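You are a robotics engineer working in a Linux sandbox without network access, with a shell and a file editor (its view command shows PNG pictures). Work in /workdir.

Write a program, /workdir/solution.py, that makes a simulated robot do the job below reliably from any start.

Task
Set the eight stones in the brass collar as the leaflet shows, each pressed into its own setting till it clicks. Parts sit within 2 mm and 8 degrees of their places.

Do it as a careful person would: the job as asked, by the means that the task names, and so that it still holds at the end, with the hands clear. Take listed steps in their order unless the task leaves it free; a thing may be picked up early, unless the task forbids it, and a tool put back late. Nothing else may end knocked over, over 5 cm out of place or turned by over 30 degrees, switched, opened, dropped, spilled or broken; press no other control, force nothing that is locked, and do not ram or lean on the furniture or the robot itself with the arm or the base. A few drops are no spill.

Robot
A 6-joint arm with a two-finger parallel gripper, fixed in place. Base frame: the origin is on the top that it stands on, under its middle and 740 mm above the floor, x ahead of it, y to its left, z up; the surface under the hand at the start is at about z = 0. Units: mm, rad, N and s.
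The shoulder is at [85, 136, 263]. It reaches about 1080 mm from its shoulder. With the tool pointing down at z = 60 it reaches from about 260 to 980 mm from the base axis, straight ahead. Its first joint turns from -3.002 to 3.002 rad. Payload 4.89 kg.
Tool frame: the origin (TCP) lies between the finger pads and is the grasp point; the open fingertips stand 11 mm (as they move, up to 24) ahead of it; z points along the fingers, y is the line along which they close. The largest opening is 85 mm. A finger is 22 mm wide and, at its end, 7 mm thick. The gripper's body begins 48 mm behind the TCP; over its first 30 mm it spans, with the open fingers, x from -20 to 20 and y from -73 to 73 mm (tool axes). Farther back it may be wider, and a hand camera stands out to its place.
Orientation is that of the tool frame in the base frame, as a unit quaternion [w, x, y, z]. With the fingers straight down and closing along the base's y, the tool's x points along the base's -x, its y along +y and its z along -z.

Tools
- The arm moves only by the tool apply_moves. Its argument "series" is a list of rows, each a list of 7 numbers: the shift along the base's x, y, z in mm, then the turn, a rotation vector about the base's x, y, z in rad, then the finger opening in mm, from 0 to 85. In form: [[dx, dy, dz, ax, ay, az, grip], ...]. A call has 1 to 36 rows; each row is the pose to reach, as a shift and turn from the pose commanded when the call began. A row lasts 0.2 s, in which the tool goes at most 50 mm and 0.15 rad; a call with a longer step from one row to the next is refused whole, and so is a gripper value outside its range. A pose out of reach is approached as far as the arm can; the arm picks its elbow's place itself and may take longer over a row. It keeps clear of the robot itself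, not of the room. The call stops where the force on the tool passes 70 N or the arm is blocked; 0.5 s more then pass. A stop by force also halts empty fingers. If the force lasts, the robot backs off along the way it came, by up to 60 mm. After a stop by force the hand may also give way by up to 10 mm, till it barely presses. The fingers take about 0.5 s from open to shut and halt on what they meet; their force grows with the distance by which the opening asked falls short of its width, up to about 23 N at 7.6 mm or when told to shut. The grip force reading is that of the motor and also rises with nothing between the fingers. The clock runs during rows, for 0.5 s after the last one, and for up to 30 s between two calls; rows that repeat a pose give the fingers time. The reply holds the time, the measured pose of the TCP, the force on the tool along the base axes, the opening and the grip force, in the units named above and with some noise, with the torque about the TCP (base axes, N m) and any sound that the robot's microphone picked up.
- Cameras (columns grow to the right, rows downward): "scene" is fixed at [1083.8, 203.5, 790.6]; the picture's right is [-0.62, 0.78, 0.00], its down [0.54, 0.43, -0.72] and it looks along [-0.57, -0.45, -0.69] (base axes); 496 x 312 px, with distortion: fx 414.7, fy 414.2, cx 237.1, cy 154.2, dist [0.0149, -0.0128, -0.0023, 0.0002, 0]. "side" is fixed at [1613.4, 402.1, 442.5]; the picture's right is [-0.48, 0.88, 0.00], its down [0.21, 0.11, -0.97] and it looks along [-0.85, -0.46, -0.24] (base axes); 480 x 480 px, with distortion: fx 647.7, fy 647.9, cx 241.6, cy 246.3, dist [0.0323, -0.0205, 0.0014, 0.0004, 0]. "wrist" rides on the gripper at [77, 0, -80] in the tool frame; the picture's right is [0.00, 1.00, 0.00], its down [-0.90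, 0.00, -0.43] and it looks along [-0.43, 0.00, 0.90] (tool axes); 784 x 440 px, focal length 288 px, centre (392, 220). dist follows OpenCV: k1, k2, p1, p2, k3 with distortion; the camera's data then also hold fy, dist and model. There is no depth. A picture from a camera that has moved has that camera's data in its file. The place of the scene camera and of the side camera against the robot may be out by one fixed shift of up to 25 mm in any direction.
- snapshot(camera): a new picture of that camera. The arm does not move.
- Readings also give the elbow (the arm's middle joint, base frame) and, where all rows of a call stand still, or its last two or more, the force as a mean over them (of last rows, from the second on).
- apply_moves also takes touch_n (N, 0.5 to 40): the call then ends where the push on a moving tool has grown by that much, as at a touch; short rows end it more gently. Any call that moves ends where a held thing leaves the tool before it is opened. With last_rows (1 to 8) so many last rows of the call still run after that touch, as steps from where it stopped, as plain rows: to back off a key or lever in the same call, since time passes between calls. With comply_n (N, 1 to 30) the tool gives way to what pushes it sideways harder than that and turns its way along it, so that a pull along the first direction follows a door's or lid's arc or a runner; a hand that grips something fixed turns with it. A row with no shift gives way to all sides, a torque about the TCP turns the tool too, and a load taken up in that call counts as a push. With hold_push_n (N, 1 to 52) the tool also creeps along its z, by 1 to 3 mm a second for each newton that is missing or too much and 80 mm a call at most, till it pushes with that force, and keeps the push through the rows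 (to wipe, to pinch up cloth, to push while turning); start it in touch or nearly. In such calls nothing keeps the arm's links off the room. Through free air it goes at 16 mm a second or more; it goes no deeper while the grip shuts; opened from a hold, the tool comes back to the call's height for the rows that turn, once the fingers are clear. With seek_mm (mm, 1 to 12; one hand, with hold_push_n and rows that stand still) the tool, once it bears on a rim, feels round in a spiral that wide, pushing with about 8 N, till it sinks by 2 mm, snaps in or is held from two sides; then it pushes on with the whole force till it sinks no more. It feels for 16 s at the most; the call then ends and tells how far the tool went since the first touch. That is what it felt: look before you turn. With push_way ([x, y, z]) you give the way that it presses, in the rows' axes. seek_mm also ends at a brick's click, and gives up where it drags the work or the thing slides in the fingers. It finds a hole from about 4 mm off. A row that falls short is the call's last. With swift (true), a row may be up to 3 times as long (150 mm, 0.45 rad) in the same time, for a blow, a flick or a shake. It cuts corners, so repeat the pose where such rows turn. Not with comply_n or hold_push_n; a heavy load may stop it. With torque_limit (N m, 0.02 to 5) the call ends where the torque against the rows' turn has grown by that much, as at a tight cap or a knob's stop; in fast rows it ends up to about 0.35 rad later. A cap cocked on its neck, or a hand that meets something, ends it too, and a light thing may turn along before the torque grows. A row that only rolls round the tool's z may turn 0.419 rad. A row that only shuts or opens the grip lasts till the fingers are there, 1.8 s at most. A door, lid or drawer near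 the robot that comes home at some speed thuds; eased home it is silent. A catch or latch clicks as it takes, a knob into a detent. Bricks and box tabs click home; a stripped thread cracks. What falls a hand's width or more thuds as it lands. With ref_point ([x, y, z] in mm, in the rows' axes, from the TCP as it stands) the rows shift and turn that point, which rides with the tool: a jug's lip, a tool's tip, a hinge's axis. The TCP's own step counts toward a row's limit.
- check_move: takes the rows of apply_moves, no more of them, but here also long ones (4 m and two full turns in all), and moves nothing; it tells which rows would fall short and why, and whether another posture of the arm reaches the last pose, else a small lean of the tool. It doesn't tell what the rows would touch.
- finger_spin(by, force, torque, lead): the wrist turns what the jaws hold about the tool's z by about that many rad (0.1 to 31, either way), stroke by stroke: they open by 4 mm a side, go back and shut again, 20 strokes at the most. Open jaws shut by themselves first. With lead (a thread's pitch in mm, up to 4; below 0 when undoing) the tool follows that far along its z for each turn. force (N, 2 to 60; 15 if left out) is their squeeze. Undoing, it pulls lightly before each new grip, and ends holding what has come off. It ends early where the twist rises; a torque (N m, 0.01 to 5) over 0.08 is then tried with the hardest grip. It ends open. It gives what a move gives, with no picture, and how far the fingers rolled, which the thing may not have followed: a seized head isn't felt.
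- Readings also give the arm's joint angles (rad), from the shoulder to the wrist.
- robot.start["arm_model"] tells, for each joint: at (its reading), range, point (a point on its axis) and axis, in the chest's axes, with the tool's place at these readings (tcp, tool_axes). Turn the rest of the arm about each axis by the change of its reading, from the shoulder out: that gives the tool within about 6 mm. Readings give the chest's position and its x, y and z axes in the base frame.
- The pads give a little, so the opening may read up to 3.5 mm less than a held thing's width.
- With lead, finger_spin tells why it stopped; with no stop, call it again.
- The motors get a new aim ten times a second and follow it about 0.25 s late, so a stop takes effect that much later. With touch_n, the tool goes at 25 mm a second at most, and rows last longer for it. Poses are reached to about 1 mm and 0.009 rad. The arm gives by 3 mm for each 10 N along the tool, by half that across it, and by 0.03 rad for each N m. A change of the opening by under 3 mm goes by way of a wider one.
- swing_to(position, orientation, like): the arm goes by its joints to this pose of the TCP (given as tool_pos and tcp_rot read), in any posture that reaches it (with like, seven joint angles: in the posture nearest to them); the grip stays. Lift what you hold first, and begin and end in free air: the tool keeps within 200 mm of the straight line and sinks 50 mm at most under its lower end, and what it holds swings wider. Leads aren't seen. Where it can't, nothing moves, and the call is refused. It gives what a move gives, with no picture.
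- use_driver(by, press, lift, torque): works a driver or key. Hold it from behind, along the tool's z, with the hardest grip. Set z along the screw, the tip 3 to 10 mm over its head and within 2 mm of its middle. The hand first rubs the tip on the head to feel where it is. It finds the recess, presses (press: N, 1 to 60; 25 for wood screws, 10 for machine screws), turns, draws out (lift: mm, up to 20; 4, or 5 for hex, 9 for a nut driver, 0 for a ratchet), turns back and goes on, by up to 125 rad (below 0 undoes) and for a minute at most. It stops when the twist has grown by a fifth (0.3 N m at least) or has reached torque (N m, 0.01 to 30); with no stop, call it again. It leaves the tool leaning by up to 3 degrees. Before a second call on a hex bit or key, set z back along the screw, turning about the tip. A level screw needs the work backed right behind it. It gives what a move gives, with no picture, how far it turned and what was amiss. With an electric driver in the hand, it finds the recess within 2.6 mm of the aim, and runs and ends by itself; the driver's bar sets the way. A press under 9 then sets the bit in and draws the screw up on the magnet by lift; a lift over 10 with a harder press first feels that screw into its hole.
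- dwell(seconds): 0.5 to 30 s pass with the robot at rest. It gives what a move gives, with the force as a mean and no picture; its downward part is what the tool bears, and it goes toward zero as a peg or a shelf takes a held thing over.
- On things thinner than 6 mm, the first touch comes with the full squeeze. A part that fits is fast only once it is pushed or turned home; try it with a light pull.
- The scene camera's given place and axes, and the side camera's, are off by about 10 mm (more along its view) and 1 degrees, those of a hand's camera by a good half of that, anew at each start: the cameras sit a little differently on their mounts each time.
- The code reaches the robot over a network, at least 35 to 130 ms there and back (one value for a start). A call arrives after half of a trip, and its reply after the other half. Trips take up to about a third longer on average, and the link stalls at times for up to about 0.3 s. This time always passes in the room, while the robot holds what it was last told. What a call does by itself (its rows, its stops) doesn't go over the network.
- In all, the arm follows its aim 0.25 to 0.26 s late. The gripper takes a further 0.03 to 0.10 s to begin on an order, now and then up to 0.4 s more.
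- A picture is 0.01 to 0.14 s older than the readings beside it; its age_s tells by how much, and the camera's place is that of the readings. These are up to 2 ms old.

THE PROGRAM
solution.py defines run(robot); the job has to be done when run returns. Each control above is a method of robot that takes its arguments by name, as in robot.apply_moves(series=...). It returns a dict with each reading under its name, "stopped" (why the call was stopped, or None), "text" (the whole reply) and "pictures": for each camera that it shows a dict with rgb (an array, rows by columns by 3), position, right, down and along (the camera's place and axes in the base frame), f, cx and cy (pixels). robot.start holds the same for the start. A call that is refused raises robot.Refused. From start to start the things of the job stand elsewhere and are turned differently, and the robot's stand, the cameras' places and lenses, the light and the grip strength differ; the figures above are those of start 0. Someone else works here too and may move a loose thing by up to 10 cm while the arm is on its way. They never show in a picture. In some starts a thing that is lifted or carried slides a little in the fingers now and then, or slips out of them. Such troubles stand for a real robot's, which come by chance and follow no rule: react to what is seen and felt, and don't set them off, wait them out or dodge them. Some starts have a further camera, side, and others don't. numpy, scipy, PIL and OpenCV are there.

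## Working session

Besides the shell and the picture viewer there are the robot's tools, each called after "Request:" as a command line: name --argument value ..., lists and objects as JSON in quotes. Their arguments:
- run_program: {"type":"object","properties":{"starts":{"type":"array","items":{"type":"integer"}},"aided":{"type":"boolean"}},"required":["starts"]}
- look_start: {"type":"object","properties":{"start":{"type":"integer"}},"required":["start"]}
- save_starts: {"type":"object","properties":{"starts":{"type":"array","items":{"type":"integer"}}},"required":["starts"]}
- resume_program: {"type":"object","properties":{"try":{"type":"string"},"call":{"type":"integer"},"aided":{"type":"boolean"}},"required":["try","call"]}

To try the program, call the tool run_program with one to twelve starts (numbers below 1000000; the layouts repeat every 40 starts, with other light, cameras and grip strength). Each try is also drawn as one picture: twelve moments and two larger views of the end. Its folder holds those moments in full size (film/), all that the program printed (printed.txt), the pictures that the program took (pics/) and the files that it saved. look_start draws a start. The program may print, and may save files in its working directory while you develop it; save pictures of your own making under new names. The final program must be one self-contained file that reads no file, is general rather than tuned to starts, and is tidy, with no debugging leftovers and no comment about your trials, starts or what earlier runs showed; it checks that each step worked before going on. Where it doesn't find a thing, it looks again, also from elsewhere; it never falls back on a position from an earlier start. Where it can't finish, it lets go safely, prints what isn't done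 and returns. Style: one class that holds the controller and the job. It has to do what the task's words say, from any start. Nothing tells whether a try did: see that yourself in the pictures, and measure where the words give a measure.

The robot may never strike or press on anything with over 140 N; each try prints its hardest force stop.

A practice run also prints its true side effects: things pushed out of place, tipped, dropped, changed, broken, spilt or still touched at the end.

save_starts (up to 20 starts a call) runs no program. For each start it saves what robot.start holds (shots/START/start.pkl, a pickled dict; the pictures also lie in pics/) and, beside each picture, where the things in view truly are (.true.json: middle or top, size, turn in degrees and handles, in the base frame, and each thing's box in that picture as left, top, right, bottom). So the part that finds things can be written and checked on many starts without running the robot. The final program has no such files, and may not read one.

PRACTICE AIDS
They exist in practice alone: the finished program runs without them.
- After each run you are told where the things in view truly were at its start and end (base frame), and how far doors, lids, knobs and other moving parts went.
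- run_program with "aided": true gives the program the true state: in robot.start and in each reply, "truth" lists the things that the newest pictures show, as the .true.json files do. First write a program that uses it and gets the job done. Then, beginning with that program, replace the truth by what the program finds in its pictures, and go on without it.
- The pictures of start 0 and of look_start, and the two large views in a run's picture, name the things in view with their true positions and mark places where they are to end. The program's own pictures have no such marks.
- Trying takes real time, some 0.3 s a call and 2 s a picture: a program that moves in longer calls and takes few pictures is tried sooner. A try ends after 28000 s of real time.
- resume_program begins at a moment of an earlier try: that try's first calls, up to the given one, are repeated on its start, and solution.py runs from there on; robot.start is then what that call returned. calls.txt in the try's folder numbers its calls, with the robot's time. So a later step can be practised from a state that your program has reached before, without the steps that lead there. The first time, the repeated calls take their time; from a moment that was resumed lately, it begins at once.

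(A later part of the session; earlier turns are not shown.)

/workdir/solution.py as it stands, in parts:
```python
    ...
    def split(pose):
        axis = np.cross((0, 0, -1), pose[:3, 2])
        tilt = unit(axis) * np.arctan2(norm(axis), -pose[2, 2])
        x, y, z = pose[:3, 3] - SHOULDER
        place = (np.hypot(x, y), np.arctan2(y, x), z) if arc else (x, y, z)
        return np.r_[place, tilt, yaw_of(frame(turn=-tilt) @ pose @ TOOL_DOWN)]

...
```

Request:
run_program --starts '[1117,1118,1157,1120,1123,1126,1129,1132,1135,1141,1145,1150]'

```text
start 1117: the program ran to its end; ended at 412 s after 425 calls; force stops 0; side effects: none; picture: runs/054_start1117/film.png
truly, at the start (base frame, mm): oval turquoise stone middle [165.0, -732.0, 11.0], turned 73.0 degrees; teardrop amber stone middle [349.0, -174.0, 7.0], turned -45.0 degrees; six-sided coral stone middle [355.0, -495.0, 7.0], turned 140.0 degrees; six-sided coral stone middle [231.0, -656.0, 7.0], turned 67.0 degrees; square lapis stone middle [158.0, -826.0, 11.0], turned -62.0 degrees; square lapis stone middle [-57.0, -323.0, 7.0], turned 35.0 degrees; round jade stone middle [171.0, -866.0, 11.0], turned 104.0 degrees; round jade stone middle [370.0, -395.0, 7.0], turned 131.0 degrees; brass collar middle [147.0, -500.0, 17.0], turned 90.0 degrees; leaflet middle [-153.0, -598.0, 133.0], turned 87.0 degrees; stone tray middle [172.0, -793.0, 5.0], turned 107.0 degrees
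truly, at the end (base frame, mm): oval turquoise stone middle [194.0, -500.0, 23.0], turned 91.0 degrees; teardrop amber stone middle [237.0, -499.0, 23.0], turned 90.0 degrees; six-sided coral stone middle [181.0, -537.0, 23.0], turned 90.0 degrees; six-sided coral stone middle [181.0, -462.0, 23.0], turned 89.0 degrees; square lapis stone middle [158.0, -564.0, 23.0], turned 1.0 degrees; square lapis stone middle [157.0, -436.0, 23.0], turned 179.0 degrees; round jade stone middle [129.0, -575.0, 23.0], turned 28.0 degrees; round jade stone middle [128.0, -425.0, 23.0], turned 24.0 degrees; brass collar middle [147.0, -500.0, 17.0], turned 90.0 degrees; stone tray middle [160.0, -240.0, 5.0], turned 90.0 degrees; leaflet middle [-153.0, -598.0, 133.0], turned 87.0 degrees; stone tray middle [172.0, -793.0, 5.0], turned 107.0 degrees
All eight stones are set.

start 1118: the program ran to its end; ended at 351 s after 354 calls; force stops 0; side effects: none; picture: runs/054_start1118/film.png
truly, at the start (base frame, mm): oval turquoise stone middle [437.0, -100.0, 7.0], turned 89.0 degrees; teardrop amber stone middle [454.0, -607.0, 7.0], turned 83.0 degrees; six-sided coral stone middle [71.0, -674.0, 7.0], turned -115.0 degrees; six-sided coral stone middle [412.0, -297.0, 7.0], turned 152.0 degrees; square lapis stone middle [353.0, -308.0, 7.0], turned -44.0 degrees; square lapis stone middle [274.0, -747.0, 11.0], turned -30.0 degrees; round jade stone middle [128.0, -342.0, 7.0], turned 56.0 degrees; round jade stone middle [216.0, -594.0, 7.0], turned -153.0 degrees; brass collar middle [303.0, -450.0, 17.0], turned -90.0 degrees
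truly, at the end (base frame, mm): oval turquoise stone middle [256.0, -450.0, 23.0], turned -89.0 degrees; teardrop amber stone middle [213.0, -449.0, 23.0], turned -90.0 degrees; six-sided coral stone middle [269.0, -412.0, 23.0], turned -90.0 degrees; six-sided coral stone middle [268.0, -487.0, 23.0], turned -90.0 degrees; square lapis stone middle [292.0, -386.0, 23.0], turned 179.0 degrees; square lapis stone middle [292.0, -514.0, 23.0], turned -91.0 degrees; round jade stone middle [321.0, -525.0, 23.0], turned -48.0 degrees; round jade stone middle [321.0, -375.0, 23.0], turned -50.0 degrees; brass collar middle [302.0, -450.0, 17.0], turned -90.0 degrees; stone tray middle [290.0, -190.0, 5.0], turned -90.0 degrees; leaflet middle [576.0, -337.0, 133.0], turned -91.0 degrees; stone tray middle [334.0, -750.0, 5.0], turned -107.0 degrees
All eight stones are set.

start 1157: the program ran to its end; ended at 723 s after 675 calls; force stops 0; side effects: none; picture: runs/054_start1157/film.png
truly, at the start (base frame, mm): oval turquoise stone middle [165.0, -732.0, 11.0], turned 73.0 degrees; teardrop amber stone middle [349.0, -174.0, 7.0], turned -45.0 degrees; six-sided coral stone middle [355.0, -495.0, 7.0], turned 140.0 degrees; six-sided coral stone middle [231.0, -656.0, 7.0], turned 67.0 degrees; square lapis stone middle [158.0, -826.0, 11.0], turned -62.0 degrees; square lapis stone middle [-57.0, -323.0, 7.0], turned 35.0 degrees; round jade stone middle [171.0, -866.0, 11.0], turned 104.0 degrees; round jade stone middle [370.0, -395.0, 7.0], turned 131.0 degrees; leaflet middle [-153.0, -598.0, 133.0], turned 87.0 degrees; pack of polishing cloths middle [-215.0, -930.0, 45.0], turned 87.0 degrees
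truly, at the end (base frame, mm): oval turquoise stone middle [194.0, -500.0, 23.0], turned -90.0 degrees; teardrop amber stone middle [237.0, -500.0, 23.0], turned 90.0 degrees; six-sided coral stone middle [181.0, -537.0, 23.0], turned 150.0 degrees; six-sided coral stone middle [181.0, -463.0, 23.0], turned 90.0 degrees; square lapis stone middle [157.0, -564.0, 23.0], turned 0.0 degrees; square lapis stone middle [157.0, -436.0, 23.0], turned -90.0 degrees; round jade stone middle [128.0, -425.0, 23.0], turned -39.0 degrees; round jade stone middle [128.0, -576.0, 23.0], turned -42.0 degrees; brass collar middle [147.0, -500.0, 17.0], turned 90.0 degrees; stone tray middle [160.0, -240.0, 5.0], turned 90.0 degrees; leaflet middle [-153.0, -598.0, 133.0], turned 87.0 degrees; stone tray middle [170.0, -795.0, 5.0], turned 108.0 degrees
Trouble: stopped in row 7: the held thing left the tool
Trouble: stopped in row 16: the held thing left the tool
Trouble: the lapis stone is out of reach
Trouble: stopped in row 9: the held thing left the tool
Trouble: stopped in row 17: the held thing left the tool
All eight stones are set.

start 1120: the program ran to its end; ended at 437 s after 472 calls; force stops 0; side effects: none; picture: runs/054_start1120/film.png
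truly, at the start (base frame, mm): oval turquoise stone middle [658.0, -93.0, 7.0], turned -54.0 degrees; teardrop amber stone middle [182.0, -47.0, 7.0], turned 96.0 degrees; six-sided coral stone middle [316.0, -388.0, 7.0], turned -125.0 degrees; six-sided coral stone middle [580.0, -393.0, 7.0], turned 49.0 degrees; square lapis stone middle [886.0, -267.0, 7.0], turned 119.0 degrees; square lapis stone middle [254.0, -439.0, 7.0], turned -51.0 degrees; round jade stone middle [595.0, -191.0, 7.0], turned -114.0 degrees; round jade stone middle [257.0, -114.0, 11.0], turned -144.0 degrees; brass collar middle [450.0, -302.0, 17.0], turned 180.0 degrees; stone tray middle [710.0, -290.0, 5.0], turned -180.0 degrees; stone tray middle [228.0, -162.0, 5.0], turned 159.0 degrees
truly, at the end (base frame, mm): oval turquoise stone middle [450.0, -255.0, 23.0], turned 0.0 degrees; teardrop amber stone middle [450.0, -212.0, 23.0], turned 177.0 degrees; six-sided coral stone middle [487.0, -267.0, 23.0], turned -121.0 degrees; six-sided coral stone middle [412.0, -267.0, 23.0], turned 60.0 degrees; square lapis stone middle [386.0, -291.0, 23.0], turned -91.0 degrees; square lapis stone middle [514.0, -291.0, 23.0], turned 90.0 degrees; round jade stone middle [525.0, -320.0, 23.0], turned -173.0 degrees; round jade stone middle [374.0, -320.0, 23.0], turned -4.0 degrees; brass collar middle [450.0, -301.0, 17.0], turned -180.0 degrees; stone tray middle [228.0, -162.0, 5.0], turned 159.0 degrees; stone tray middle [710.0, -290.0, 5.0], turned -180.0 degrees; leaflet middle [361.0, -603.0, 133.0], turned -175.0 degrees
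All eight stones are set.

start 1123: the program ran to its end; ended at 420 s after 444 calls; force stops 0; side effects: none; picture: runs/054_start1123/film.png
truly, at the start (base frame, mm): oval turquoise stone middle [742.0, -308.0, 11.0], turned -94.0 degrees; teardrop amber stone middle [351.0, -137.0, 7.0], turned 91.0 degrees; six-sided coral stone middle [275.0, -397.0, 7.0], turned -161.0 degrees; six-sided coral stone middle [756.0, -262.0, 11.0], turned -88.0 degrees; square lapis stone middle [677.0, -73.0, 7.0], turned -158.0 degrees; square lapis stone middle [301.0, -139.0, 7.0], turned -23.0 degrees; round jade stone middle [596.0, -393.0, 7.0], turned -98.0 degrees; round jade stone middle [241.0, -140.0, 7.0], turned -91.0 degrees; brass collar middle [450.0, -302.0, 17.0], turned 180.0 degrees; stone tray middle [190.0, -290.0, 5.0], turned 180.0 degrees; leaflet middle [509.0, -544.0, 133.0], turned -175.0 degrees
truly, at the end (base frame, mm): oval turquoise stone middle [450.0, -255.0, 23.0], turned 180.0 degrees; teardrop amber stone middle [450.0, -212.0, 23.0], turned 179.0 degrees; six-sided coral stone middle [487.0, -267.0, 23.0], turned 119.0 degrees; six-sided coral stone middle [413.0, -267.0, 23.0], turned 180.0 degrees; square lapis stone middle [514.0, -291.0, 23.0], turned 89.0 degrees; square lapis stone middle [386.0, -291.0, 23.0], turned 0.0 degrees; round jade stone middle [525.0, -320.0, 23.0], turned 101.0 degrees; round jade stone middle [374.0, -320.0, 23.0], turned -25.0 degrees; brass collar middle [450.0, -301.0, 17.0], turned 180.0 degrees; leaflet middle [509.0, -544.0, 133.0], turned -175.0 degrees; stone tray middle [190.0, -290.0, 5.0], turned 180.0 degrees; stone tray middle [710.0, -290.0, 5.0],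 turned -180.0 degrees
All eight stones are set.

start 1126: the program ran to its end; ended at 473 s after 527 calls; force stops 0; side effects: none; picture: runs/054_start1126/film.png
truly, at the start (base frame, mm): oval turquoise stone middle [495.0, -421.0, 7.0], turned 63.0 degrees; teardrop amber stone middle [446.0, -177.0, 7.0], turned -10.0 degrees; six-sided coral stone middle [248.0, -260.0, 7.0], turned -96.0 degrees; six-sided coral stone middle [651.0, -289.0, 7.0], turned 129.0 degrees; square lapis stone middle [478.0, -600.0, 7.0], turned 157.0 degrees; square lapis stone middle [495.0, -118.0, 7.0], turned -131.0 degrees; round jade stone middle [509.0, -492.0, 11.0], turned -48.0 degrees; round jade stone middle [125.0, -243.0, 7.0], turned -137.0 degrees; leaflet middle [197.0, -518.0, 133.0], turned 132.0 degrees; brass collar middle [387.0, -320.0, 17.0], turned 135.0 degrees; stone tray middle [580.0, -495.0, 5.0], turned 135.0 degrees
truly, at the end (base frame, mm): oval turquoise stone middle [420.0, -286.0, 23.0], turned 134.0 degrees; teardrop amber stone middle [451.0, -256.0, 23.0], turned 135.0 degrees; six-sided coral stone middle [385.0, -268.0, 23.0], turned -44.0 degrees; six-sided coral stone middle [438.0, -321.0, 23.0], turned 13.0 degrees; square lapis stone middle [440.0, -357.0, 23.0], turned 135.0 degrees; square lapis stone middle [350.0, -266.0, 23.0], turned 135.0 degrees; round jade stone middle [321.0, -279.0, 23.0], turned -102.0 degrees; round jade stone middle [427.0, -385.0, 23.0], turned -144.0 degrees; brass collar middle [387.0, -319.0, 17.0], turned 135.0 degrees; leaflet middle [197.0, -518.0, 133.0], turned 132.0 degrees; stone tray middle [580.0, -495.0, 5.0], turned 135.0 degrees; stone tray middle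 [212.0, -127.0, 5.0], turned 135.0 degrees
Trouble: stopped in row 10: the held thing left the tool
Trouble: stopped in row 5: the held thing left the tool
Trouble: stopped in row 8: the held thing left the tool
All eight stones are set.

start 1129: the program ran to its end; ended at 601 s after 650 calls; force stops 0; side effects: none; picture: runs/054_start1129/film.png
truly, at the start (base frame, mm): oval turquoise stone middle [771.0, -305.0, 11.0], turned -82.0 degrees; teardrop amber stone middle [304.0, -43.0, 7.0], turned -52.0 degrees; six-sided coral stone middle [360.0, -313.0, 7.0], turned -24.0 degrees; six-sided coral stone middle [668.0, -267.0, 7.0], turned 5.0 degrees; square lapis stone middle [516.0, -75.0, 7.0], turned 13.0 degrees; square lapis stone middle [432.0, -52.0, 7.0], turned -152.0 degrees; round jade stone middle [717.0, -136.0, 7.0], turned -59.0 degrees; round jade stone middle [279.0, -102.0, 7.0], turned -67.0 degrees; leaflet middle [508.0, -518.0, 133.0], turned 169.0 degrees; brass collar middle [500.0, -252.0, 17.0], turned 180.0 degrees; stone tray middle [240.0, -240.0, 5.0], turned 180.0 degrees
truly, at the end (base frame, mm): oval turquoise stone middle [500.0, -205.0, 23.0], turned -2.0 degrees; teardrop amber stone middle [500.0, -162.0, 23.0], turned 180.0 degrees; six-sided coral stone middle [537.0, -218.0, 23.0], turned -180.0 degrees; six-sided coral stone middle [463.0, -218.0, 23.0], turned 120.0 degrees; square lapis stone middle [436.0, -242.0, 23.0], turned 90.0 degrees; square lapis stone middle [564.0, -242.0, 23.0], turned -180.0 degrees; round jade stone middle [576.0, -271.0, 23.0], turned -15.0 degrees; round jade stone middle [425.0, -271.0, 23.0], turned -28.0 degrees; brass collar middle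 [500.0, -252.0, 17.0], turned -180.0 degrees; leaflet middle [508.0, -518.0, 133.0], turned 169.0 degrees; stone tray middle [240.0, -240.0, 5.0], turned 180.0 degrees; stone tray middle [796.0, -277.0, 5.0], turned 175.0 degrees
Trouble: stopped in row 12: the held thing left the tool
Trouble: stopped in row 11: the held thing left the tool
All eight stones are set.

start 1132: the program ran to its end; ended at 414 s after 452 calls; force stops 0; side effects: none; picture: runs/054_start1132/film.png
truly, at the start (base frame, mm): oval turquoise stone middle [85.0, -779.0, 11.0], turned 110.0 degrees; teardrop amber stone middle [255.0, -404.0, 7.0], turned 127.0 degrees; six-sided coral stone middle [261.0, -504.0, 7.0], turned 87.0 degrees; six-sided coral stone middle [-10.0, -868.0, 7.0], turned 156.0 degrees; square lapis stone middle [156.0, -634.0, 7.0], turned -63.0 degrees; square lapis stone middle [26.0, -358.0, 7.0], turned 16.0 degrees; round jade stone middle [231.0, -658.0, 7.0], turned -121.0 degrees; round jade stone middle [246.0, -249.0, 7.0], turned -50.0 degrees; leaflet middle [-150.0, -461.0, 133.0], turned 83.0 degrees; brass collar middle [98.0, -500.0, 17.0], turned 90.0 degrees; stone tray middle [104.0, -761.0, 5.0], turned 88.0 degrees; stone tray middle [110.0, -240.0, 5.0], turned 90.0 degrees
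truly, at the end (base frame, mm): oval turquoise stone middle [145.0, -500.0, 23.0], turned 90.0 degrees; teardrop amber stone middle [188.0, -500.0, 23.0], turned 89.0 degrees; six-sided coral stone middle [132.0, -538.0, 23.0], turned 150.0 degrees; six-sided coral stone middle [132.0, -463.0, 23.0], turned -150.0 degrees; square lapis stone middle [108.0, -564.0, 23.0], turned 90.0 degrees; square lapis stone middle [109.0, -436.0, 23.0], turned 90.0 degrees; round jade stone middle [79.0, -425.0, 23.0], turned 141.0 degrees; round jade stone middle [79.0, -576.0, 23.0], turned 50.0 degrees; brass collar middle [98.0, -500.0, 17.0], turned 90.0 degrees; leaflet middle [-150.0, -461.0, 133.0], turned 83.0 degrees; stone tray middle [104.0, -761.0, 5.0], turned 88.0 degrees; stone tray middle [110.0, -240.0, 5.0], turned 90.0 degrees
All eight stones are set.

start 1135: the program ran to its end; ended at 424 s after 466 calls; force stops 0; side effects: none; picture: runs/054_start1135/film.png
truly, at the start (base frame, mm): oval turquoise stone middle [478.0, -417.0, 7.0], turned -106.0 degrees; teardrop amber stone middle [447.0, 20.0, 7.0], turned -162.0 degrees; six-sided coral stone middle [241.0, -329.0, 7.0], turned 1.0 degrees; six-sided coral stone middle [467.0, -559.0, 7.0], turned -10.0 degrees; square lapis stone middle [661.0, -356.0, 7.0], turned -123.0 degrees; square lapis stone middle [406.0, -33.0, 7.0], turned -105.0 degrees; round jade stone middle [662.0, -498.0, 11.0], turned 82.0 degrees; round jade stone middle [404.0, -105.0, 7.0], turned 140.0 degrees; brass collar middle [423.0, -284.0, 17.0], turned 135.0 degrees; stone tray middle [248.0, -92.0, 5.0], turned 135.0 degrees
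truly, at the end (base frame, mm): oval turquoise stone middle [455.0, -252.0, 23.0], turned -45.0 degrees; teardrop amber stone middle [485.0, -222.0, 23.0], turned 134.0 degrees; six-sided coral stone middle [472.0, -288.0, 23.0], turned 74.0 degrees; six-sided coral stone middle [420.0, -235.0, 23.0], turned 15.0 degrees; square lapis stone middle [475.0, -323.0, 23.0], turned 45.0 degrees; square lapis stone middle [384.0, -233.0, 23.0], turned 135.0 degrees; round jade stone middle [462.0, -352.0, 23.0], turned 44.0 degrees; round jade stone middle [356.0, -245.0, 23.0], turned 37.0 degrees; brass collar middle [422.0, -285.0, 17.0], turned 135.0 degrees; stone tray middle [615.0, -459.0, 5.0], turned 135.0 degrees; stone tray middle [248.0, -92.0, 5.0], turned 135.0 degrees; leaflet middle [146.0, -439.0, 133.0], turned 132.0 degrees
Trouble: stopped in row 10: the held thing left the tool
All eight stones are set.

start 1141: the program ran to its end; ended at 409 s after 439 calls; force stops 0; side effects: none; picture: runs/054_start1141/film.png
truly, at the start (base frame, mm): oval turquoise stone middle [510.0, -405.0, 7.0], turned 32.0 degrees; teardrop amber stone middle [392.0, -30.0, 7.0], turned -155.0 degrees; six-sided coral stone middle [176.0, -268.0, 7.0], turned 157.0 degrees; six-sided coral stone middle [610.0, -137.0, 7.0], turned -121.0 degrees; square lapis stone middle [484.0, -522.0, 7.0], turned -140.0 degrees; square lapis stone middle [287.0, -151.0, 11.0], turned -5.0 degrees; round jade stone middle [724.0, -542.0, 7.0], turned -175.0 degrees; round jade stone middle [433.0, -83.0, 7.0], turned -90.0 degrees; leaflet middle [290.0, -584.0, 133.0], turned 136.0 degrees; brass collar middle [423.0, -285.0, 17.0], turned 135.0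 degrees; stone tray middle [247.0, -92.0, 5.0], turned 135.0 degrees; pack of brass sheet middle [-134.0, -233.0, 25.0], turned 138.0 degrees
truly, at the end (base frame, mm): oval turquoise stone middle [456.0, -252.0, 23.0], turned 134.0 degrees; teardrop amber stone middle [486.0, -221.0, 23.0], turned 134.0 degrees; six-sided coral stone middle [421.0, -234.0, 23.0], turned -45.0 degrees; six-sided coral stone middle [474.0, -287.0, 23.0], turned -105.0 degrees; square lapis stone middle [476.0, -323.0, 23.0], turned -45.0 degrees; square lapis stone middle [385.0, -232.0, 23.0], turned -136.0 degrees; round jade stone middle [463.0, -351.0, 23.0], turned -84.0 degrees; round jade stone middle [357.0, -245.0, 23.0], turned -173.0 degrees; brass collar middle [423.0, -285.0, 17.0], turned 135.0 degrees; stone tray middle [615.0, -460.0, 5.0], turned 135.0 degrees; stone tray middle [247.0, -92.0, 5.0], turned 135.0 degrees; leaflet middle [290.0, -584.0, 133.0], turned 136.0 degrees
All eight stones are set.

start 1145: the program ran to its end; ended at 367 s after 403 calls; force stops 0; side effects: none; picture: runs/054_start1145/film.png
truly, at the start (base frame, mm): oval turquoise stone middle [50.0, -883.0, 7.0], turned 41.0 degrees; teardrop amber stone middle [82.0, -350.0, 7.0], turned -82.0 degrees; six-sided coral stone middle [317.0, -243.0, 7.0], turned 66.0 degrees; six-sided coral stone middle [178.0, -806.0, 11.0], turned -80.0 degrees; square lapis stone middle [46.0, -759.0, 7.0], turned -177.0 degrees; square lapis stone middle [269.0, -341.0, 7.0], turned -158.0 degrees; round jade stone middle [142.0, -673.0, 11.0], turned -69.0 degrees; round jade stone middle [124.0, -292.0, 11.0], turned -143.0 degrees; leaflet middle [-137.0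, -549.0, 133.0], turned 93.0 degrees; brass collar middle [147.0, -500.0, 17.0], turned 90.0 degrees; stone tray middle [173.0, -748.0, 5.0], turned 85.0 degrees
truly, at the end (base frame, mm): oval turquoise stone middle [194.0, -500.0, 23.0], turned 91.0 degrees; teardrop amber stone middle [237.0, -500.0, 23.0], turned 89.0 degrees; six-sided coral stone middle [181.0, -537.0, 23.0], turned -31.0 degrees; six-sided coral stone middle [181.0, -462.0, 23.0], turned -30.0 degrees; square lapis stone middle [157.0, -563.0, 23.0], turned -90.0 degrees; square lapis stone middle [158.0, -435.0, 23.0], turned 89.0 degrees; round jade stone middle [128.0, -575.0, 23.0], turned 26.0 degrees; round jade stone middle [129.0, -424.0, 23.0], turned 135.0 degrees; brass collar middle [147.0, -499.0, 17.0], turned 90.0 degrees; leaflet middle [-137.0, -549.0, 133.0], turned 93.0 degrees; stone tray middle [173.0, -748.0, 5.0], turned 85.0 degrees; stone tray middle [125.0, -222.0, 5.0], turned 86.0 degrees
Trouble: the jade stone is no longer where it was
All eight stones are set.

start 1150: the program ran to its end; ended at 535 s after 554 calls; force stops 0; side effects: none; picture: runs/054_start1150/film.png
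truly, at the start (base frame, mm): oval turquoise stone middle [502.0, -478.0, 7.0], turned -117.0 degrees; teardrop amber stone middle [357.0, -107.0, 7.0], turned -100.0 degrees; six-sided coral stone middle [479.0, 45.0, 7.0], turned 56.0 degrees; six-sided coral stone middle [510.0, -393.0, 7.0], turned 99.0 degrees; square lapis stone middle [550.0, -349.0, 9.0], turned -101.0 degrees; square lapis stone middle [284.0, -84.0, 11.0], turned 163.0 degrees; round jade stone middle [654.0, -254.0, 7.0], turned 126.0 degrees; round jade stone middle [314.0, -127.0, 7.0], turned 128.0 degrees; leaflet middle [216.0, -434.0, 133.0], turned 136.0 degrees; brass collar middle [458.0, -249.0, 17.0], turned 135.0 degrees
truly, at the end (base frame, mm): oval turquoise stone middle [490.0, -217.0, 23.0], turned -45.0 degrees; teardrop amber stone middle [521.0, -187.0, 23.0], turned 134.0 degrees; six-sided coral stone middle [455.0, -200.0, 23.0], turned 75.0 degrees; six-sided coral stone middle [508.0, -252.0, 23.0], turned 75.0 degrees; square lapis stone middle [419.0, -197.0, 23.0], turned 134.0 degrees; square lapis stone middle [510.0, -288.0, 23.0], turned 135.0 degrees; round jade stone middle [391.0, -210.0, 23.0], turned 18.0 degrees; round jade stone middle [497.0, -316.0, 23.0], turned -122.0 degrees; brass collar middle [457.0, -250.0, 17.0], turned 135.0 degrees; stone tray middle [651.0, -424.0, 5.0], turned 135.0 degrees; leaflet middle [216.0, -434.0, 133.0], turned 136.0 degrees; stone tray middle [251.0, -26.0, 5.0], turned 136.0 degrees
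Trouble: stopped in row 8: the held thing left the tool
All eight stones are set.
```

Request:
run_program --starts '[1161,1162,1164,1167,1168,1171,1173,1176,1178,1179,1187,1193]'

```text
start 1161: the program ran to its end; ended at 440 s after 463 calls; force stops 0; side effects: none; picture: runs/055_start1161/film.png
truly, at the start (base frame, mm): oval turquoise stone middle [96.0, -641.0, 7.0], turned 69.0 degrees; teardrop amber stone middle [109.0, -358.0, 7.0], turned 17.0 degrees; six-sided coral stone middle [309.0, -127.0, 7.0], turned 74.0 degrees; six-sided coral stone middle [68.0, -812.0, 7.0], turned 167.0 degrees; square lapis stone middle [325.0, -715.0, 7.0], turned 140.0 degrees; square lapis stone middle [282.0, -261.0, 7.0], turned -4.0 degrees; round jade stone middle [222.0, -788.0, 11.0], turned -38.0 degrees; round jade stone middle [42.0, -320.0, 7.0], turned -95.0 degrees; leaflet middle [-130.0, -541.0, 133.0], turned 94.0 degrees; pack of polishing cloths middle [-215.0, -930.0, 45.0], turned 87.0 degrees
truly, at the end (base frame, mm): oval turquoise stone middle [193.0, -501.0, 23.0], turned 89.0 degrees; teardrop amber stone middle [236.0, -501.0, 23.0], turned 91.0 degrees; six-sided coral stone middle [181.0, -463.0, 23.0], turned 30.0 degrees; six-sided coral stone middle [181.0, -538.0, 23.0], turned 89.0 degrees; square lapis stone middle [157.0, -565.0, 23.0], turned -1.0 degrees; square lapis stone middle [157.0, -437.0, 23.0], turned -90.0 degrees; round jade stone middle [128.0, -425.0, 23.0], turned 141.0 degrees; round jade stone middle [128.0, -576.0, 23.0], turned -178.0 degrees; brass collar middle [147.0, -501.0, 17.0], turned 90.0 degrees; stone tray middle [160.0, -240.0, 5.0], turned 90.0 degrees; leaflet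 middle [-130.0, -541.0, 133.0], turned 94.0 degrees; stone tray middle [160.0, -760.0, 5.0], turned 90.0 degrees
Trouble: stopped in row 1: the held thing left the tool
All eight stones are set.

start 1162: the program ran to its end; ended at 695 s after 680 calls; force stops 0; side effects: none; picture: runs/055_start1162/film.png
truly, at the start (base frame, mm): oval turquoise stone middle [806.0, 448.0, 7.0], turned 19.0 degrees; teardrop amber stone middle [479.0, -22.0, 7.0], turned 70.0 degrees; six-sided coral stone middle [384.0, -53.0, 11.0], turned -68.0 degrees; six-sided coral stone middle [674.0, 218.0, 11.0], turned -161.0 degrees; square lapis stone middle [766.0, 154.0, 7.0], turned -49.0 degrees; square lapis stone middle [529.0, -79.0, 7.0], turned 111.0 degrees; round jade stone middle [881.0, 259.0, 7.0], turned 121.0 degrees; round jade stone middle [281.0, 121.0, 7.0], turned -65.0 degrees; stone tray middle [341.0, -90.0, 5.0], turned -131.0 degrees; brass collar middle [532.0, 104.0, 17.0], turned -135.0 degrees; leaflet middle [804.0, -19.0, 133.0], turned -138.0 degrees
truly, at the end (base frame, mm): oval turquoise stone middle [499.0, 138.0, 23.0], turned -135.0 degrees; teardrop amber stone middle [468.0, 168.0, 23.0], turned -135.0 degrees; six-sided coral stone middle [534.0, 155.0, 23.0], turned -74.0 degrees; six-sided coral stone middle [482.0, 102.0, 23.0], turned 46.0 degrees; square lapis stone middle [480.0, 67.0, 23.0], turned -134.0 degrees; square lapis stone middle [570.0, 158.0, 23.0], turned 135.0 degrees; round jade stone middle [492.0, 38.0, 23.0], turned -5.0 degrees; round jade stone middle [598.0, 146.0, 23.0], turned 116.0 degrees; brass collar middle [532.0, 105.0, 17.0], turned -135.0 degrees; stone tray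 middle [341.0, -90.0, 5.0], turned -131.0 degrees; stone tray middle [727.0, 256.0, 5.0], turned -125.0 degrees; leaflet middle [804.0, -19.0, 133.0], turned -138.0 degrees
Trouble: stopped in row 15: the held thing left the tool
Trouble: the turquoise stone is no longer where it was
Trouble: stopped in row 1: the held thing left the tool
Trouble: the fingers met something beside the amber stone
Trouble: stopped in row 21: the held thing left the tool
Trouble: stopped in row 1: the held thing left the tool
Trouble: stopped in row 1: the held thing left the tool
All eight stones are set.

start 1164: the program ran to its end; ended at 411 s after 416 calls; force stops 0; side effects: none; picture: runs/055_start1164/film.png
truly, at the start (base frame, mm): oval turquoise stone middle [-3.0, -647.0, 7.0], turned -159.0 degrees; teardrop amber stone middle [132.0, -354.0, 7.0], turned -23.0 degrees; six-sided coral stone middle [295.0, -473.0, 7.0], turned -178.0 degrees; six-sided coral stone middle [149.0, -641.0, 7.0], turned 156.0 degrees; square lapis stone middle [107.0, -840.0, 11.0], turned 94.0 degrees; square lapis stone middle [238.0, -358.0, 7.0], turned 2.0 degrees; round jade stone middle [-9.0, -774.0, 7.0], turned 168.0 degrees; round jade stone middle [-19.0, -349.0, 7.0], turned 158.0 degrees
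truly, at the end (base frame, mm): oval turquoise stone middle [144.0, -500.0, 23.0], turned 90.0 degrees; teardrop amber stone middle [187.0, -500.0, 23.0], turned 90.0 degrees; six-sided coral stone middle [132.0, -537.0, 23.0], turned 90.0 degrees; six-sided coral stone middle [132.0, -462.0, 23.0], turned 150.0 degrees; square lapis stone middle [108.0, -563.0, 23.0], turned 90.0 degrees; square lapis stone middle [109.0, -435.0, 23.0], turned -89.0 degrees; round jade stone middle [80.0, -424.0, 23.0], turned 79.0 degrees; round jade stone middle [79.0, -575.0, 23.0], turned -170.0 degrees; brass collar middle [98.0, -499.0, 17.0], turned 90.0 degrees; stone tray middle [110.0, -240.0, 5.0], turned 90.0 degrees; leaflet middle [-185.0, -451.0, 133.0], turned 98.0 degrees; stone tray middle [136.0, -785.0, 5.0], turned 69.0 degrees
All eight stones are set.

start 1167: the program ran to its end; ended at 466 s after 473 calls; force stops 0; side effects: none; picture: runs/055_start1167/film.png
truly, at the start (base frame, mm): oval turquoise stone middle [571.0, -315.0, 7.0], turned -45.0 degrees; teardrop amber stone middle [248.0, -232.0, 7.0], turned -128.0 degrees; six-sided coral stone middle [467.0, -125.0, 7.0], turned 82.0 degrees; six-sided coral stone middle [625.0, -524.0, 11.0], turned 105.0 degrees; square lapis stone middle [567.0, -691.0, 7.0], turned 138.0 degrees; square lapis stone middle [335.0, -170.0, 7.0], turned -88.0 degrees; round jade stone middle [494.0, -414.0, 7.0], turned -111.0 degrees; round jade stone middle [271.0, -162.0, 11.0], turned 171.0 degrees; stone tray middle [263.0, -73.0, 5.0], turned 137.0 degrees; brass collar middle [387.0, -320.0, 17.0], turned 135.0 degrees
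truly, at the end (base frame, mm): oval turquoise stone middle [421.0, -287.0, 23.0], turned -45.0 degrees; teardrop amber stone middle [451.0, -257.0, 23.0], turned 135.0 degrees; six-sided coral stone middle [438.0, -323.0, 23.0], turned 14.0 degrees; six-sided coral stone middle [385.0, -270.0, 23.0], turned -165.0 degrees; square lapis stone middle [440.0, -358.0, 23.0], turned -135.0 degrees; square lapis stone middle [350.0, -268.0, 23.0], turned -135.0 degrees; round jade stone middle [428.0, -387.0, 23.0], turned -17.0 degrees; round jade stone middle [321.0, -281.0, 23.0], turned -167.0 degrees; brass collar middle [388.0, -320.0, 17.0], turned 135.0 degrees; leaflet middle [238.0, -512.0, 133.0], turned 140.0 degrees; stone tray middle [263.0, -72.0, 5.0], turned 137.0 degrees; stone tray middle [580.0, -499.0, 5.0], turned 133.0 degrees
Trouble: the turquoise stone is no longer where it was
Trouble: the grip on the jade stone failed
All eight stones are set.

start 1168: the program ran to its end; ended at 372 s after 405 calls; force stops 0; side effects: none; picture: runs/055_start1168/film.png
truly, at the start (base frame, mm): oval turquoise stone middle [542.0, -648.0, 7.0], turned -38.0 degrees; teardrop amber stone middle [210.0, -294.0, 7.0], turned -56.0 degrees; six-sided coral stone middle [332.0, 49.0, 7.0], turned -7.0 degrees; six-sided coral stone middle [509.0, -474.0, 11.0], turned 73.0 degrees; square lapis stone middle [436.0, -511.0, 7.0], turned -89.0 degrees; square lapis stone middle [464.0, -150.0, 7.0], turned -46.0 degrees; round jade stone middle [641.0, -313.0, 7.0], turned -146.0 degrees; round jade stone middle [248.0, -271.0, 7.0], turned 80.0 degrees; stone tray middle [212.0, -127.0, 5.0], turned 135.0 degrees
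truly, at the end (base frame, mm): oval turquoise stone middle [420.0, -287.0, 23.0], turned -45.0 degrees; teardrop amber stone middle [450.0, -256.0, 23.0], turned 135.0 degrees; six-sided coral stone middle [384.0, -269.0, 23.0], turned 76.0 degrees; six-sided coral stone middle [437.0, -322.0, 23.0], turned -104.0 degrees; square lapis stone middle [440.0, -358.0, 23.0], turned 45.0 degrees; square lapis stone middle [349.0, -267.0, 23.0], turned -135.0 degrees; round jade stone middle [427.0, -386.0, 23.0], turned -129.0 degrees; round jade stone middle [320.0, -280.0, 23.0], turned -4.0 degrees; brass collar middle [387.0, -320.0, 17.0], turned 135.0 degrees; stone tray middle [212.0, -127.0, 5.0], turned 135.0 degrees; leaflet middle [177.0, -523.0, 133.0], turned 139.0 degrees; stone tray middle [580.0, -495.0, 5.0], turned 135.0 degrees
All eight stones are set.

start 1171: the program ran to its end; ended at 532 s after 520 calls; force stops 0; side effects: none; picture: runs/055_start1171/film.png
truly, at the start (base frame, mm): oval turquoise stone middle [816.0, -96.0, 7.0], turned -96.0 degrees; teardrop amber stone middle [263.0, -87.0, 7.0], turned -128.0 degrees; six-sided coral stone middle [247.0, -393.0, 7.0], turned -25.0 degrees; six-sided coral stone middle [551.0, -73.0, 7.0], turned 93.0 degrees; square lapis stone middle [686.0, -404.0, 7.0], turned -162.0 degrees; square lapis stone middle [315.0, -257.0, 7.0], turned 129.0 degrees; round jade stone middle [695.0, -161.0, 7.0], turned 90.0 degrees; round jade stone middle [267.0, -338.0, 7.0], turned -57.0 degrees
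truly, at the end (base frame, mm): oval turquoise stone middle [450.0, -255.0, 23.0], turned 180.0 degrees; teardrop amber stone middle [450.0, -212.0, 23.0], turned 180.0 degrees; six-sided coral stone middle [487.0, -268.0, 23.0], turned -1.0 degrees; six-sided coral stone middle [413.0, -268.0, 23.0], turned -180.0 degrees; square lapis stone middle [514.0, -292.0, 23.0], turned 89.0 degrees; square lapis stone middle [386.0, -291.0, 23.0], turned 0.0 degrees; round jade stone middle [525.0, -321.0, 23.0], turned 109.0 degrees; round jade stone middle [374.0, -320.0, 23.0], turned 8.0 degrees; brass collar middle [450.0, -302.0, 17.0], turned 180.0 degrees; leaflet middle [515.0, -568.0, 133.0], turned 176.0 degrees; stone tray middle [710.0, -290.0, 5.0], turned -180.0 degrees; stone tray middle [172.0, -316.0, 5.0], turned 155.0 degrees
Trouble: the grip on the lapis stone failed
All eight stones are set.

start 1173: the program ran to its end; ended at 416 s after 419 calls; force stops 0; side effects: none; picture: runs/055_start1173/film.png
truly, at the start (base frame, mm): oval turquoise stone middle [691.0, -39.0, 7.0], turned 68.0 degrees; teardrop amber stone middle [274.0, -254.0, 11.0], turned -3.0 degrees; six-sided coral stone middle [336.0, -362.0, 7.0], turned 57.0 degrees; six-sided coral stone middle [632.0, -301.0, 7.0], turned -171.0 degrees; square lapis stone middle [500.0, -59.0, 7.0], turned 66.0 degrees; square lapis stone middle [176.0, -92.0, 7.0], turned 155.0 degrees; round jade stone middle [691.0, -349.0, 7.0], turned 18.0 degrees; round jade stone middle [130.0, -310.0, 7.0], turned 9.0 degrees; pack of brass sheet middle [70.0, -610.0, 25.0], turned -177.0 degrees; stone tray middle [249.0, -219.0, 5.0], turned 180.0 degrees; leaflet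 middle [464.0, -525.0, 133.0], turned 178.0 degrees
truly, at the end (base frame, mm): oval turquoise stone middle [500.0, -206.0, 23.0], turned -180.0 degrees; teardrop amber stone middle [500.0, -163.0, 23.0], turned -178.0 degrees; six-sided coral stone middle [537.0, -219.0, 23.0], turned -121.0 degrees; six-sided coral stone middle [463.0, -219.0, 23.0], turned -1.0 degrees; square lapis stone middle [436.0, -242.0, 23.0], turned 0.0 degrees; square lapis stone middle [564.0, -243.0, 23.0], turned 90.0 degrees; round jade stone middle [575.0, -272.0, 23.0], turned 36.0 degrees; round jade stone middle [424.0, -271.0, 23.0], turned -92.0 degrees; brass collar middle [500.0, -253.0, 17.0], turned 180.0 degrees; stone tray middle [249.0, -219.0, 5.0], turned 180.0 degrees; leaflet middle [464.0, -525.0, 133.0], turned 178.0 degrees; stone tray middle [760.0, -240.0, 5.0], turned 180.0 degrees
All eight stones are set.

start 1176: the program ran to its end; ended at 405 s after 445 calls; force stops 0; side effects: none; picture: runs/055_start1176/film.png
truly, at the start (base frame, mm): oval turquoise stone middle [631.0, -286.0, 7.0], turned 158.0 degrees; teardrop amber stone middle [344.0, -69.0, 11.0], turned -140.0 degrees; six-sided coral stone middle [601.0, -164.0, 7.0], turned 82.0 degrees; six-sided coral stone middle [750.0, -452.0, 11.0], turned 73.0 degrees; square lapis stone middle [557.0, -512.0, 7.0], turned 87.0 degrees; square lapis stone middle [265.0, -238.0, 7.0], turned 3.0 degrees; round jade stone middle [454.0, -464.0, 7.0], turned 73.0 degrees; round jade stone middle [525.0, -74.0, 7.0], turned -85.0 degrees; leaflet middle [249.0, -468.0, 133.0], turned 134.0 degrees; brass collar middle [458.0, -249.0, 17.0], turned 135.0 degrees
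truly, at the end (base frame, mm): oval turquoise stone middle [491.0, -216.0, 23.0], turned 135.0 degrees; teardrop amber stone middle [521.0, -186.0, 23.0], turned 135.0 degrees; six-sided coral stone middle [508.0, -252.0, 23.0], turned 15.0 degrees; six-sided coral stone middle [455.0, -199.0, 23.0], turned 135.0 degrees; square lapis stone middle [511.0, -287.0, 23.0], turned 135.0 degrees; square lapis stone middle [420.0, -197.0, 23.0], turned -44.0 degrees; round jade stone middle [391.0, -210.0, 23.0], turned -35.0 degrees; round jade stone middle [498.0, -316.0, 23.0], turned -76.0 degrees; brass collar middle [458.0, -250.0, 17.0], turned 135.0 degrees; stone tray middle [276.0, -42.0, 5.0], turned 128.0 degrees; leaflet middle [249.0, -468.0, 133.0], turned 134.0 degrees; stone tray middle [732.0, -393.0, 5.0], turned 102.0 degrees
All eight stones are set.

start 1178: the program ran to its end; ended at 400 s after 441 calls; force stops 0; side effects: none; picture: runs/055_start1178/film.png
truly, at the start (base frame, mm): oval turquoise stone middle [-20.0, -824.0, 11.0], turned 8.0 degrees; teardrop amber stone middle [-12.0, -277.0, 7.0], turned 88.0 degrees; six-sided coral stone middle [281.0, -387.0, 7.0], turned -123.0 degrees; six-sided coral stone middle [188.0, -825.0, 7.0], turned 173.0 degrees; square lapis stone middle [164.0, -669.0, 7.0], turned 126.0 degrees; square lapis stone middle [112.0, -343.0, 7.0], turned -123.0 degrees; round jade stone middle [302.0, -541.0, 7.0], turned -58.0 degrees; round jade stone middle [162.0, -358.0, 7.0], turned 168.0 degrees
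truly, at the end (base frame, mm): oval turquoise stone middle [145.0, -501.0, 23.0], turned 89.0 degrees; teardrop amber stone middle [188.0, -500.0, 23.0], turned 93.0 degrees; six-sided coral stone middle [132.0, -538.0, 23.0], turned 149.0 degrees; six-sided coral stone middle [132.0, -463.0, 23.0], turned 151.0 degrees; square lapis stone middle [108.0, -437.0, 23.0], turned 90.0 degrees; square lapis stone middle [109.0, -565.0, 23.0], turned 0.0 degrees; round jade stone middle [79.0, -425.0, 23.0], turned -176.0 degrees; round jade stone middle [80.0, -576.0, 23.0], turned -92.0 degrees; brass collar middle [98.0, -501.0, 17.0], turned 90.0 degrees; stone tray middle [110.0, -240.0, 5.0], turned 90.0 degrees; leaflet middle [-218.0, -515.0, 133.0], turned 87.0 degrees; stone tray middle [36.0, -792.0, 5.0], turned 90.0 degrees
All eight stones are set.

start 1179: the program ran to its end; ended at 458 s after 465 calls; force stops 0; side effects: none; picture: runs/055_start1179/film.png
truly, at the start (base frame, mm): oval turquoise stone middle [742.0, -256.0, 7.0], turned -124.0 degrees; teardrop amber stone middle [284.0, -191.0, 7.0], turned 88.0 degrees; six-sided coral stone middle [303.0, -441.0, 7.0], turned 37.0 degrees; six-sided coral stone middle [757.0, -456.0, 11.0], turned -4.0 degrees; square lapis stone middle [529.0, -165.0, 7.0], turned 165.0 degrees; square lapis stone middle [43.0, -273.0, 7.0], turned -155.0 degrees; round jade stone middle [377.0, -125.0, 7.0], turned -50.0 degrees; round jade stone middle [241.0, -413.0, 7.0], turned -59.0 degrees
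truly, at the end (base frame, mm): oval turquoise stone middle [450.0, -257.0, 23.0], turned 1.0 degrees; teardrop amber stone middle [449.0, -214.0, 23.0], turned 179.0 degrees; six-sided coral stone middle [413.0, -270.0, 23.0], turned -180.0 degrees; six-sided coral stone middle [487.0, -269.0, 23.0], turned 59.0 degrees; square lapis stone middle [514.0, -293.0, 23.0], turned -179.0 degrees; square lapis stone middle [386.0, -293.0, 23.0], turned 0.0 degrees; round jade stone middle [375.0, -322.0, 23.0], turned 31.0 degrees; round jade stone middle [525.0, -322.0, 23.0], turned -136.0 degrees; brass collar middle [450.0, -303.0, 17.0], turned -180.0 degrees; stone tray middle [690.0, -402.0, 5.0], turned -178.0 degrees; stone tray middle [190.0, -290.0, 5.0], turned 180.0 degrees; leaflet middle [484.0, -601.0, 133.0], turned -179.0 degrees
Trouble: stopped in row 13: the held thing left the tool
All eight stones are set.

start 1187: the program ran to its end; ended at 390 s after 444 calls; force stops 0; side effects: none; picture: runs/055_start1187/film.png
truly, at the start (base frame, mm): oval turquoise stone middle [447.0, -534.0, 7.0], turned -146.0 degrees; teardrop amber stone middle [313.0, -34.0, 7.0], turned -154.0 degrees; six-sided coral stone middle [501.0, -102.0, 7.0], turned -149.0 degrees; six-sided coral stone middle [652.0, -278.0, 7.0], turned 100.0 degrees; square lapis stone middle [460.0, -473.0, 7.0], turned -19.0 degrees; square lapis stone middle [207.0, -288.0, 7.0], turned -77.0 degrees; round jade stone middle [608.0, -347.0, 7.0], turned -84.0 degrees; round jade stone middle [271.0, -173.0, 11.0], turned -151.0 degrees; brass collar middle [387.0, -320.0, 17.0], turned 135.0 degrees; stone tray middle [580.0, -495.0, 5.0], turned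 135.0 degrees; stone tray middle [245.0, -162.0, 5.0], turned 135.0 degrees
truly, at the end (base frame, mm): oval turquoise stone middle [420.0, -286.0, 23.0], turned 135.0 degrees; teardrop amber stone middle [450.0, -256.0, 23.0], turned 133.0 degrees; six-sided coral stone middle [437.0, -322.0, 23.0], turned 135.0 degrees; six-sided coral stone middle [385.0, -269.0, 23.0], turned 135.0 degrees; square lapis stone middle [440.0, -357.0, 23.0], turned -45.0 degrees; square lapis stone middle [349.0, -267.0, 23.0], turned -135.0 degrees; round jade stone middle [427.0, -386.0, 23.0], turned -72.0 degrees; round jade stone middle [321.0, -279.0, 23.0], turned 93.0 degrees; brass collar middle [387.0, -319.0, 17.0], turned 135.0 degrees; stone tray middle [245.0, -162.0, 5.0], turned 135.0 degrees; leaflet middle [149.0, -467.0, 133.0], turned 140.0 degrees; stone tray middle [580.0, -495.0, 5.0], turned 135.0 degrees
All eight stones are set.

start 1193: the program ran to its end; ended at 458 s after 471 calls; force stops 0; side effects: none; picture: runs/055_start1193/film.png
truly, at the start (base frame, mm): oval turquoise stone middle [179.0, -716.0, 11.0], turned -88.0 degrees; teardrop amber stone middle [342.0, -104.0, 7.0], turned 175.0 degrees; six-sided coral stone middle [257.0, -308.0, 7.0], turned -13.0 degrees; six-sided coral stone middle [363.0, -621.0, 7.0], turned -5.0 degrees; square lapis stone middle [149.0, -857.0, 7.0], turned -121.0 degrees; square lapis stone middle [75.0, -321.0, 7.0], turned -37.0 degrees; round jade stone middle [316.0, -495.0, 7.0], turned -11.0 degrees; round jade stone middle [293.0, -242.0, 7.0], turned 145.0 degrees; leaflet middle [-152.0, -566.0, 133.0], turned 88.0 degrees; stone tray middle [148.0, -668.0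, 5.0], turned 82.0 degrees; brass collar middle [147.0, -450.0, 17.0], turned 90.0 degrees
truly, at the end (base frame, mm): oval turquoise stone middle [193.0, -450.0, 23.0], turned -90.0 degrees; teardrop amber stone middle [236.0, -449.0, 23.0], turned 89.0 degrees; six-sided coral stone middle [181.0, -412.0, 23.0], turned 31.0 degrees; six-sided coral stone middle [181.0, -487.0, 23.0], turned -30.0 degrees; square lapis stone middle [157.0, -386.0, 23.0], turned 180.0 degrees; square lapis stone middle [157.0, -514.0, 23.0], turned 91.0 degrees; round jade stone middle [128.0, -375.0, 23.0], turned -3.0 degrees; round jade stone middle [129.0, -525.0, 23.0], turned 164.0 degrees; brass collar middle [147.0, -450.0, 17.0], turned 90.0 degrees; stone tray middle [148.0, -668.0, 5.0], turned 82.0 degrees; stone tray middle [160.0, -190.0, 5.0], turned 90.0 degrees; leaflet middle [-152.0, -566.0, 133.0], turned 88.0 degrees
All eight stones are set.
```

```bash
cd /workdir; cmp solution.py dev/solution_final_v7.py && echo same; grep -n "open(\|pickle\|truth\|^import\|^from\|^class " solution.py; grep -c "" solution.py; cat runs/05[45]_*/printed.txt | sed 's/row [0-9]*/row N/; s/turquoise\|amber\|coral\|lapis\|jade/X/' | sort | uniq -c; grep -l "left the tool" runs/05[45]_*/printed.txt | wc -l; python3 - <<'EOF'
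import glob, cv2, numpy as np
ims=[]
for d in sorted(glob.glob('runs/05[45]_start*')):
    f=sorted(glob.glob(d+'/pics/*_wrist.png'), key=lambda f:int(f.split('/')[-1].split('_')[0]))[-1]
    im=cv2.imread(f)[20:300,252:532]; im=cv2.resize(im,(230,230),interpolation=cv2.INTER_AREA)
    cv2.putText(im,d.split('start')[1],(4,16),0,0.55,(0,255,255),2); ims.append(im)
cv2.imwrite('dev/end24.png',np.vstack([np.hstack(ims[i:i+6]) for i in range(0,24,6)]))
EOF
```

```text
same
6:from itertools import product
7:from types import SimpleNamespace
9:import cv2
10:import numpy as np
11:from numpy.linalg import inv, norm
12:from scipy import ndimage
13:from scipy.spatial.transform import Rotation
675:class CollarSetter:
1516
     24 All eight stones are set.
     18 Trouble: stopped in row N: the held thing left the tool
      3 Trouble: the X stone is no longer where it was
      1 Trouble: the X stone is out of reach
      1 Trouble: the fingers met something beside the X stone
      2 Trouble: the grip on the X stone failed
8
```

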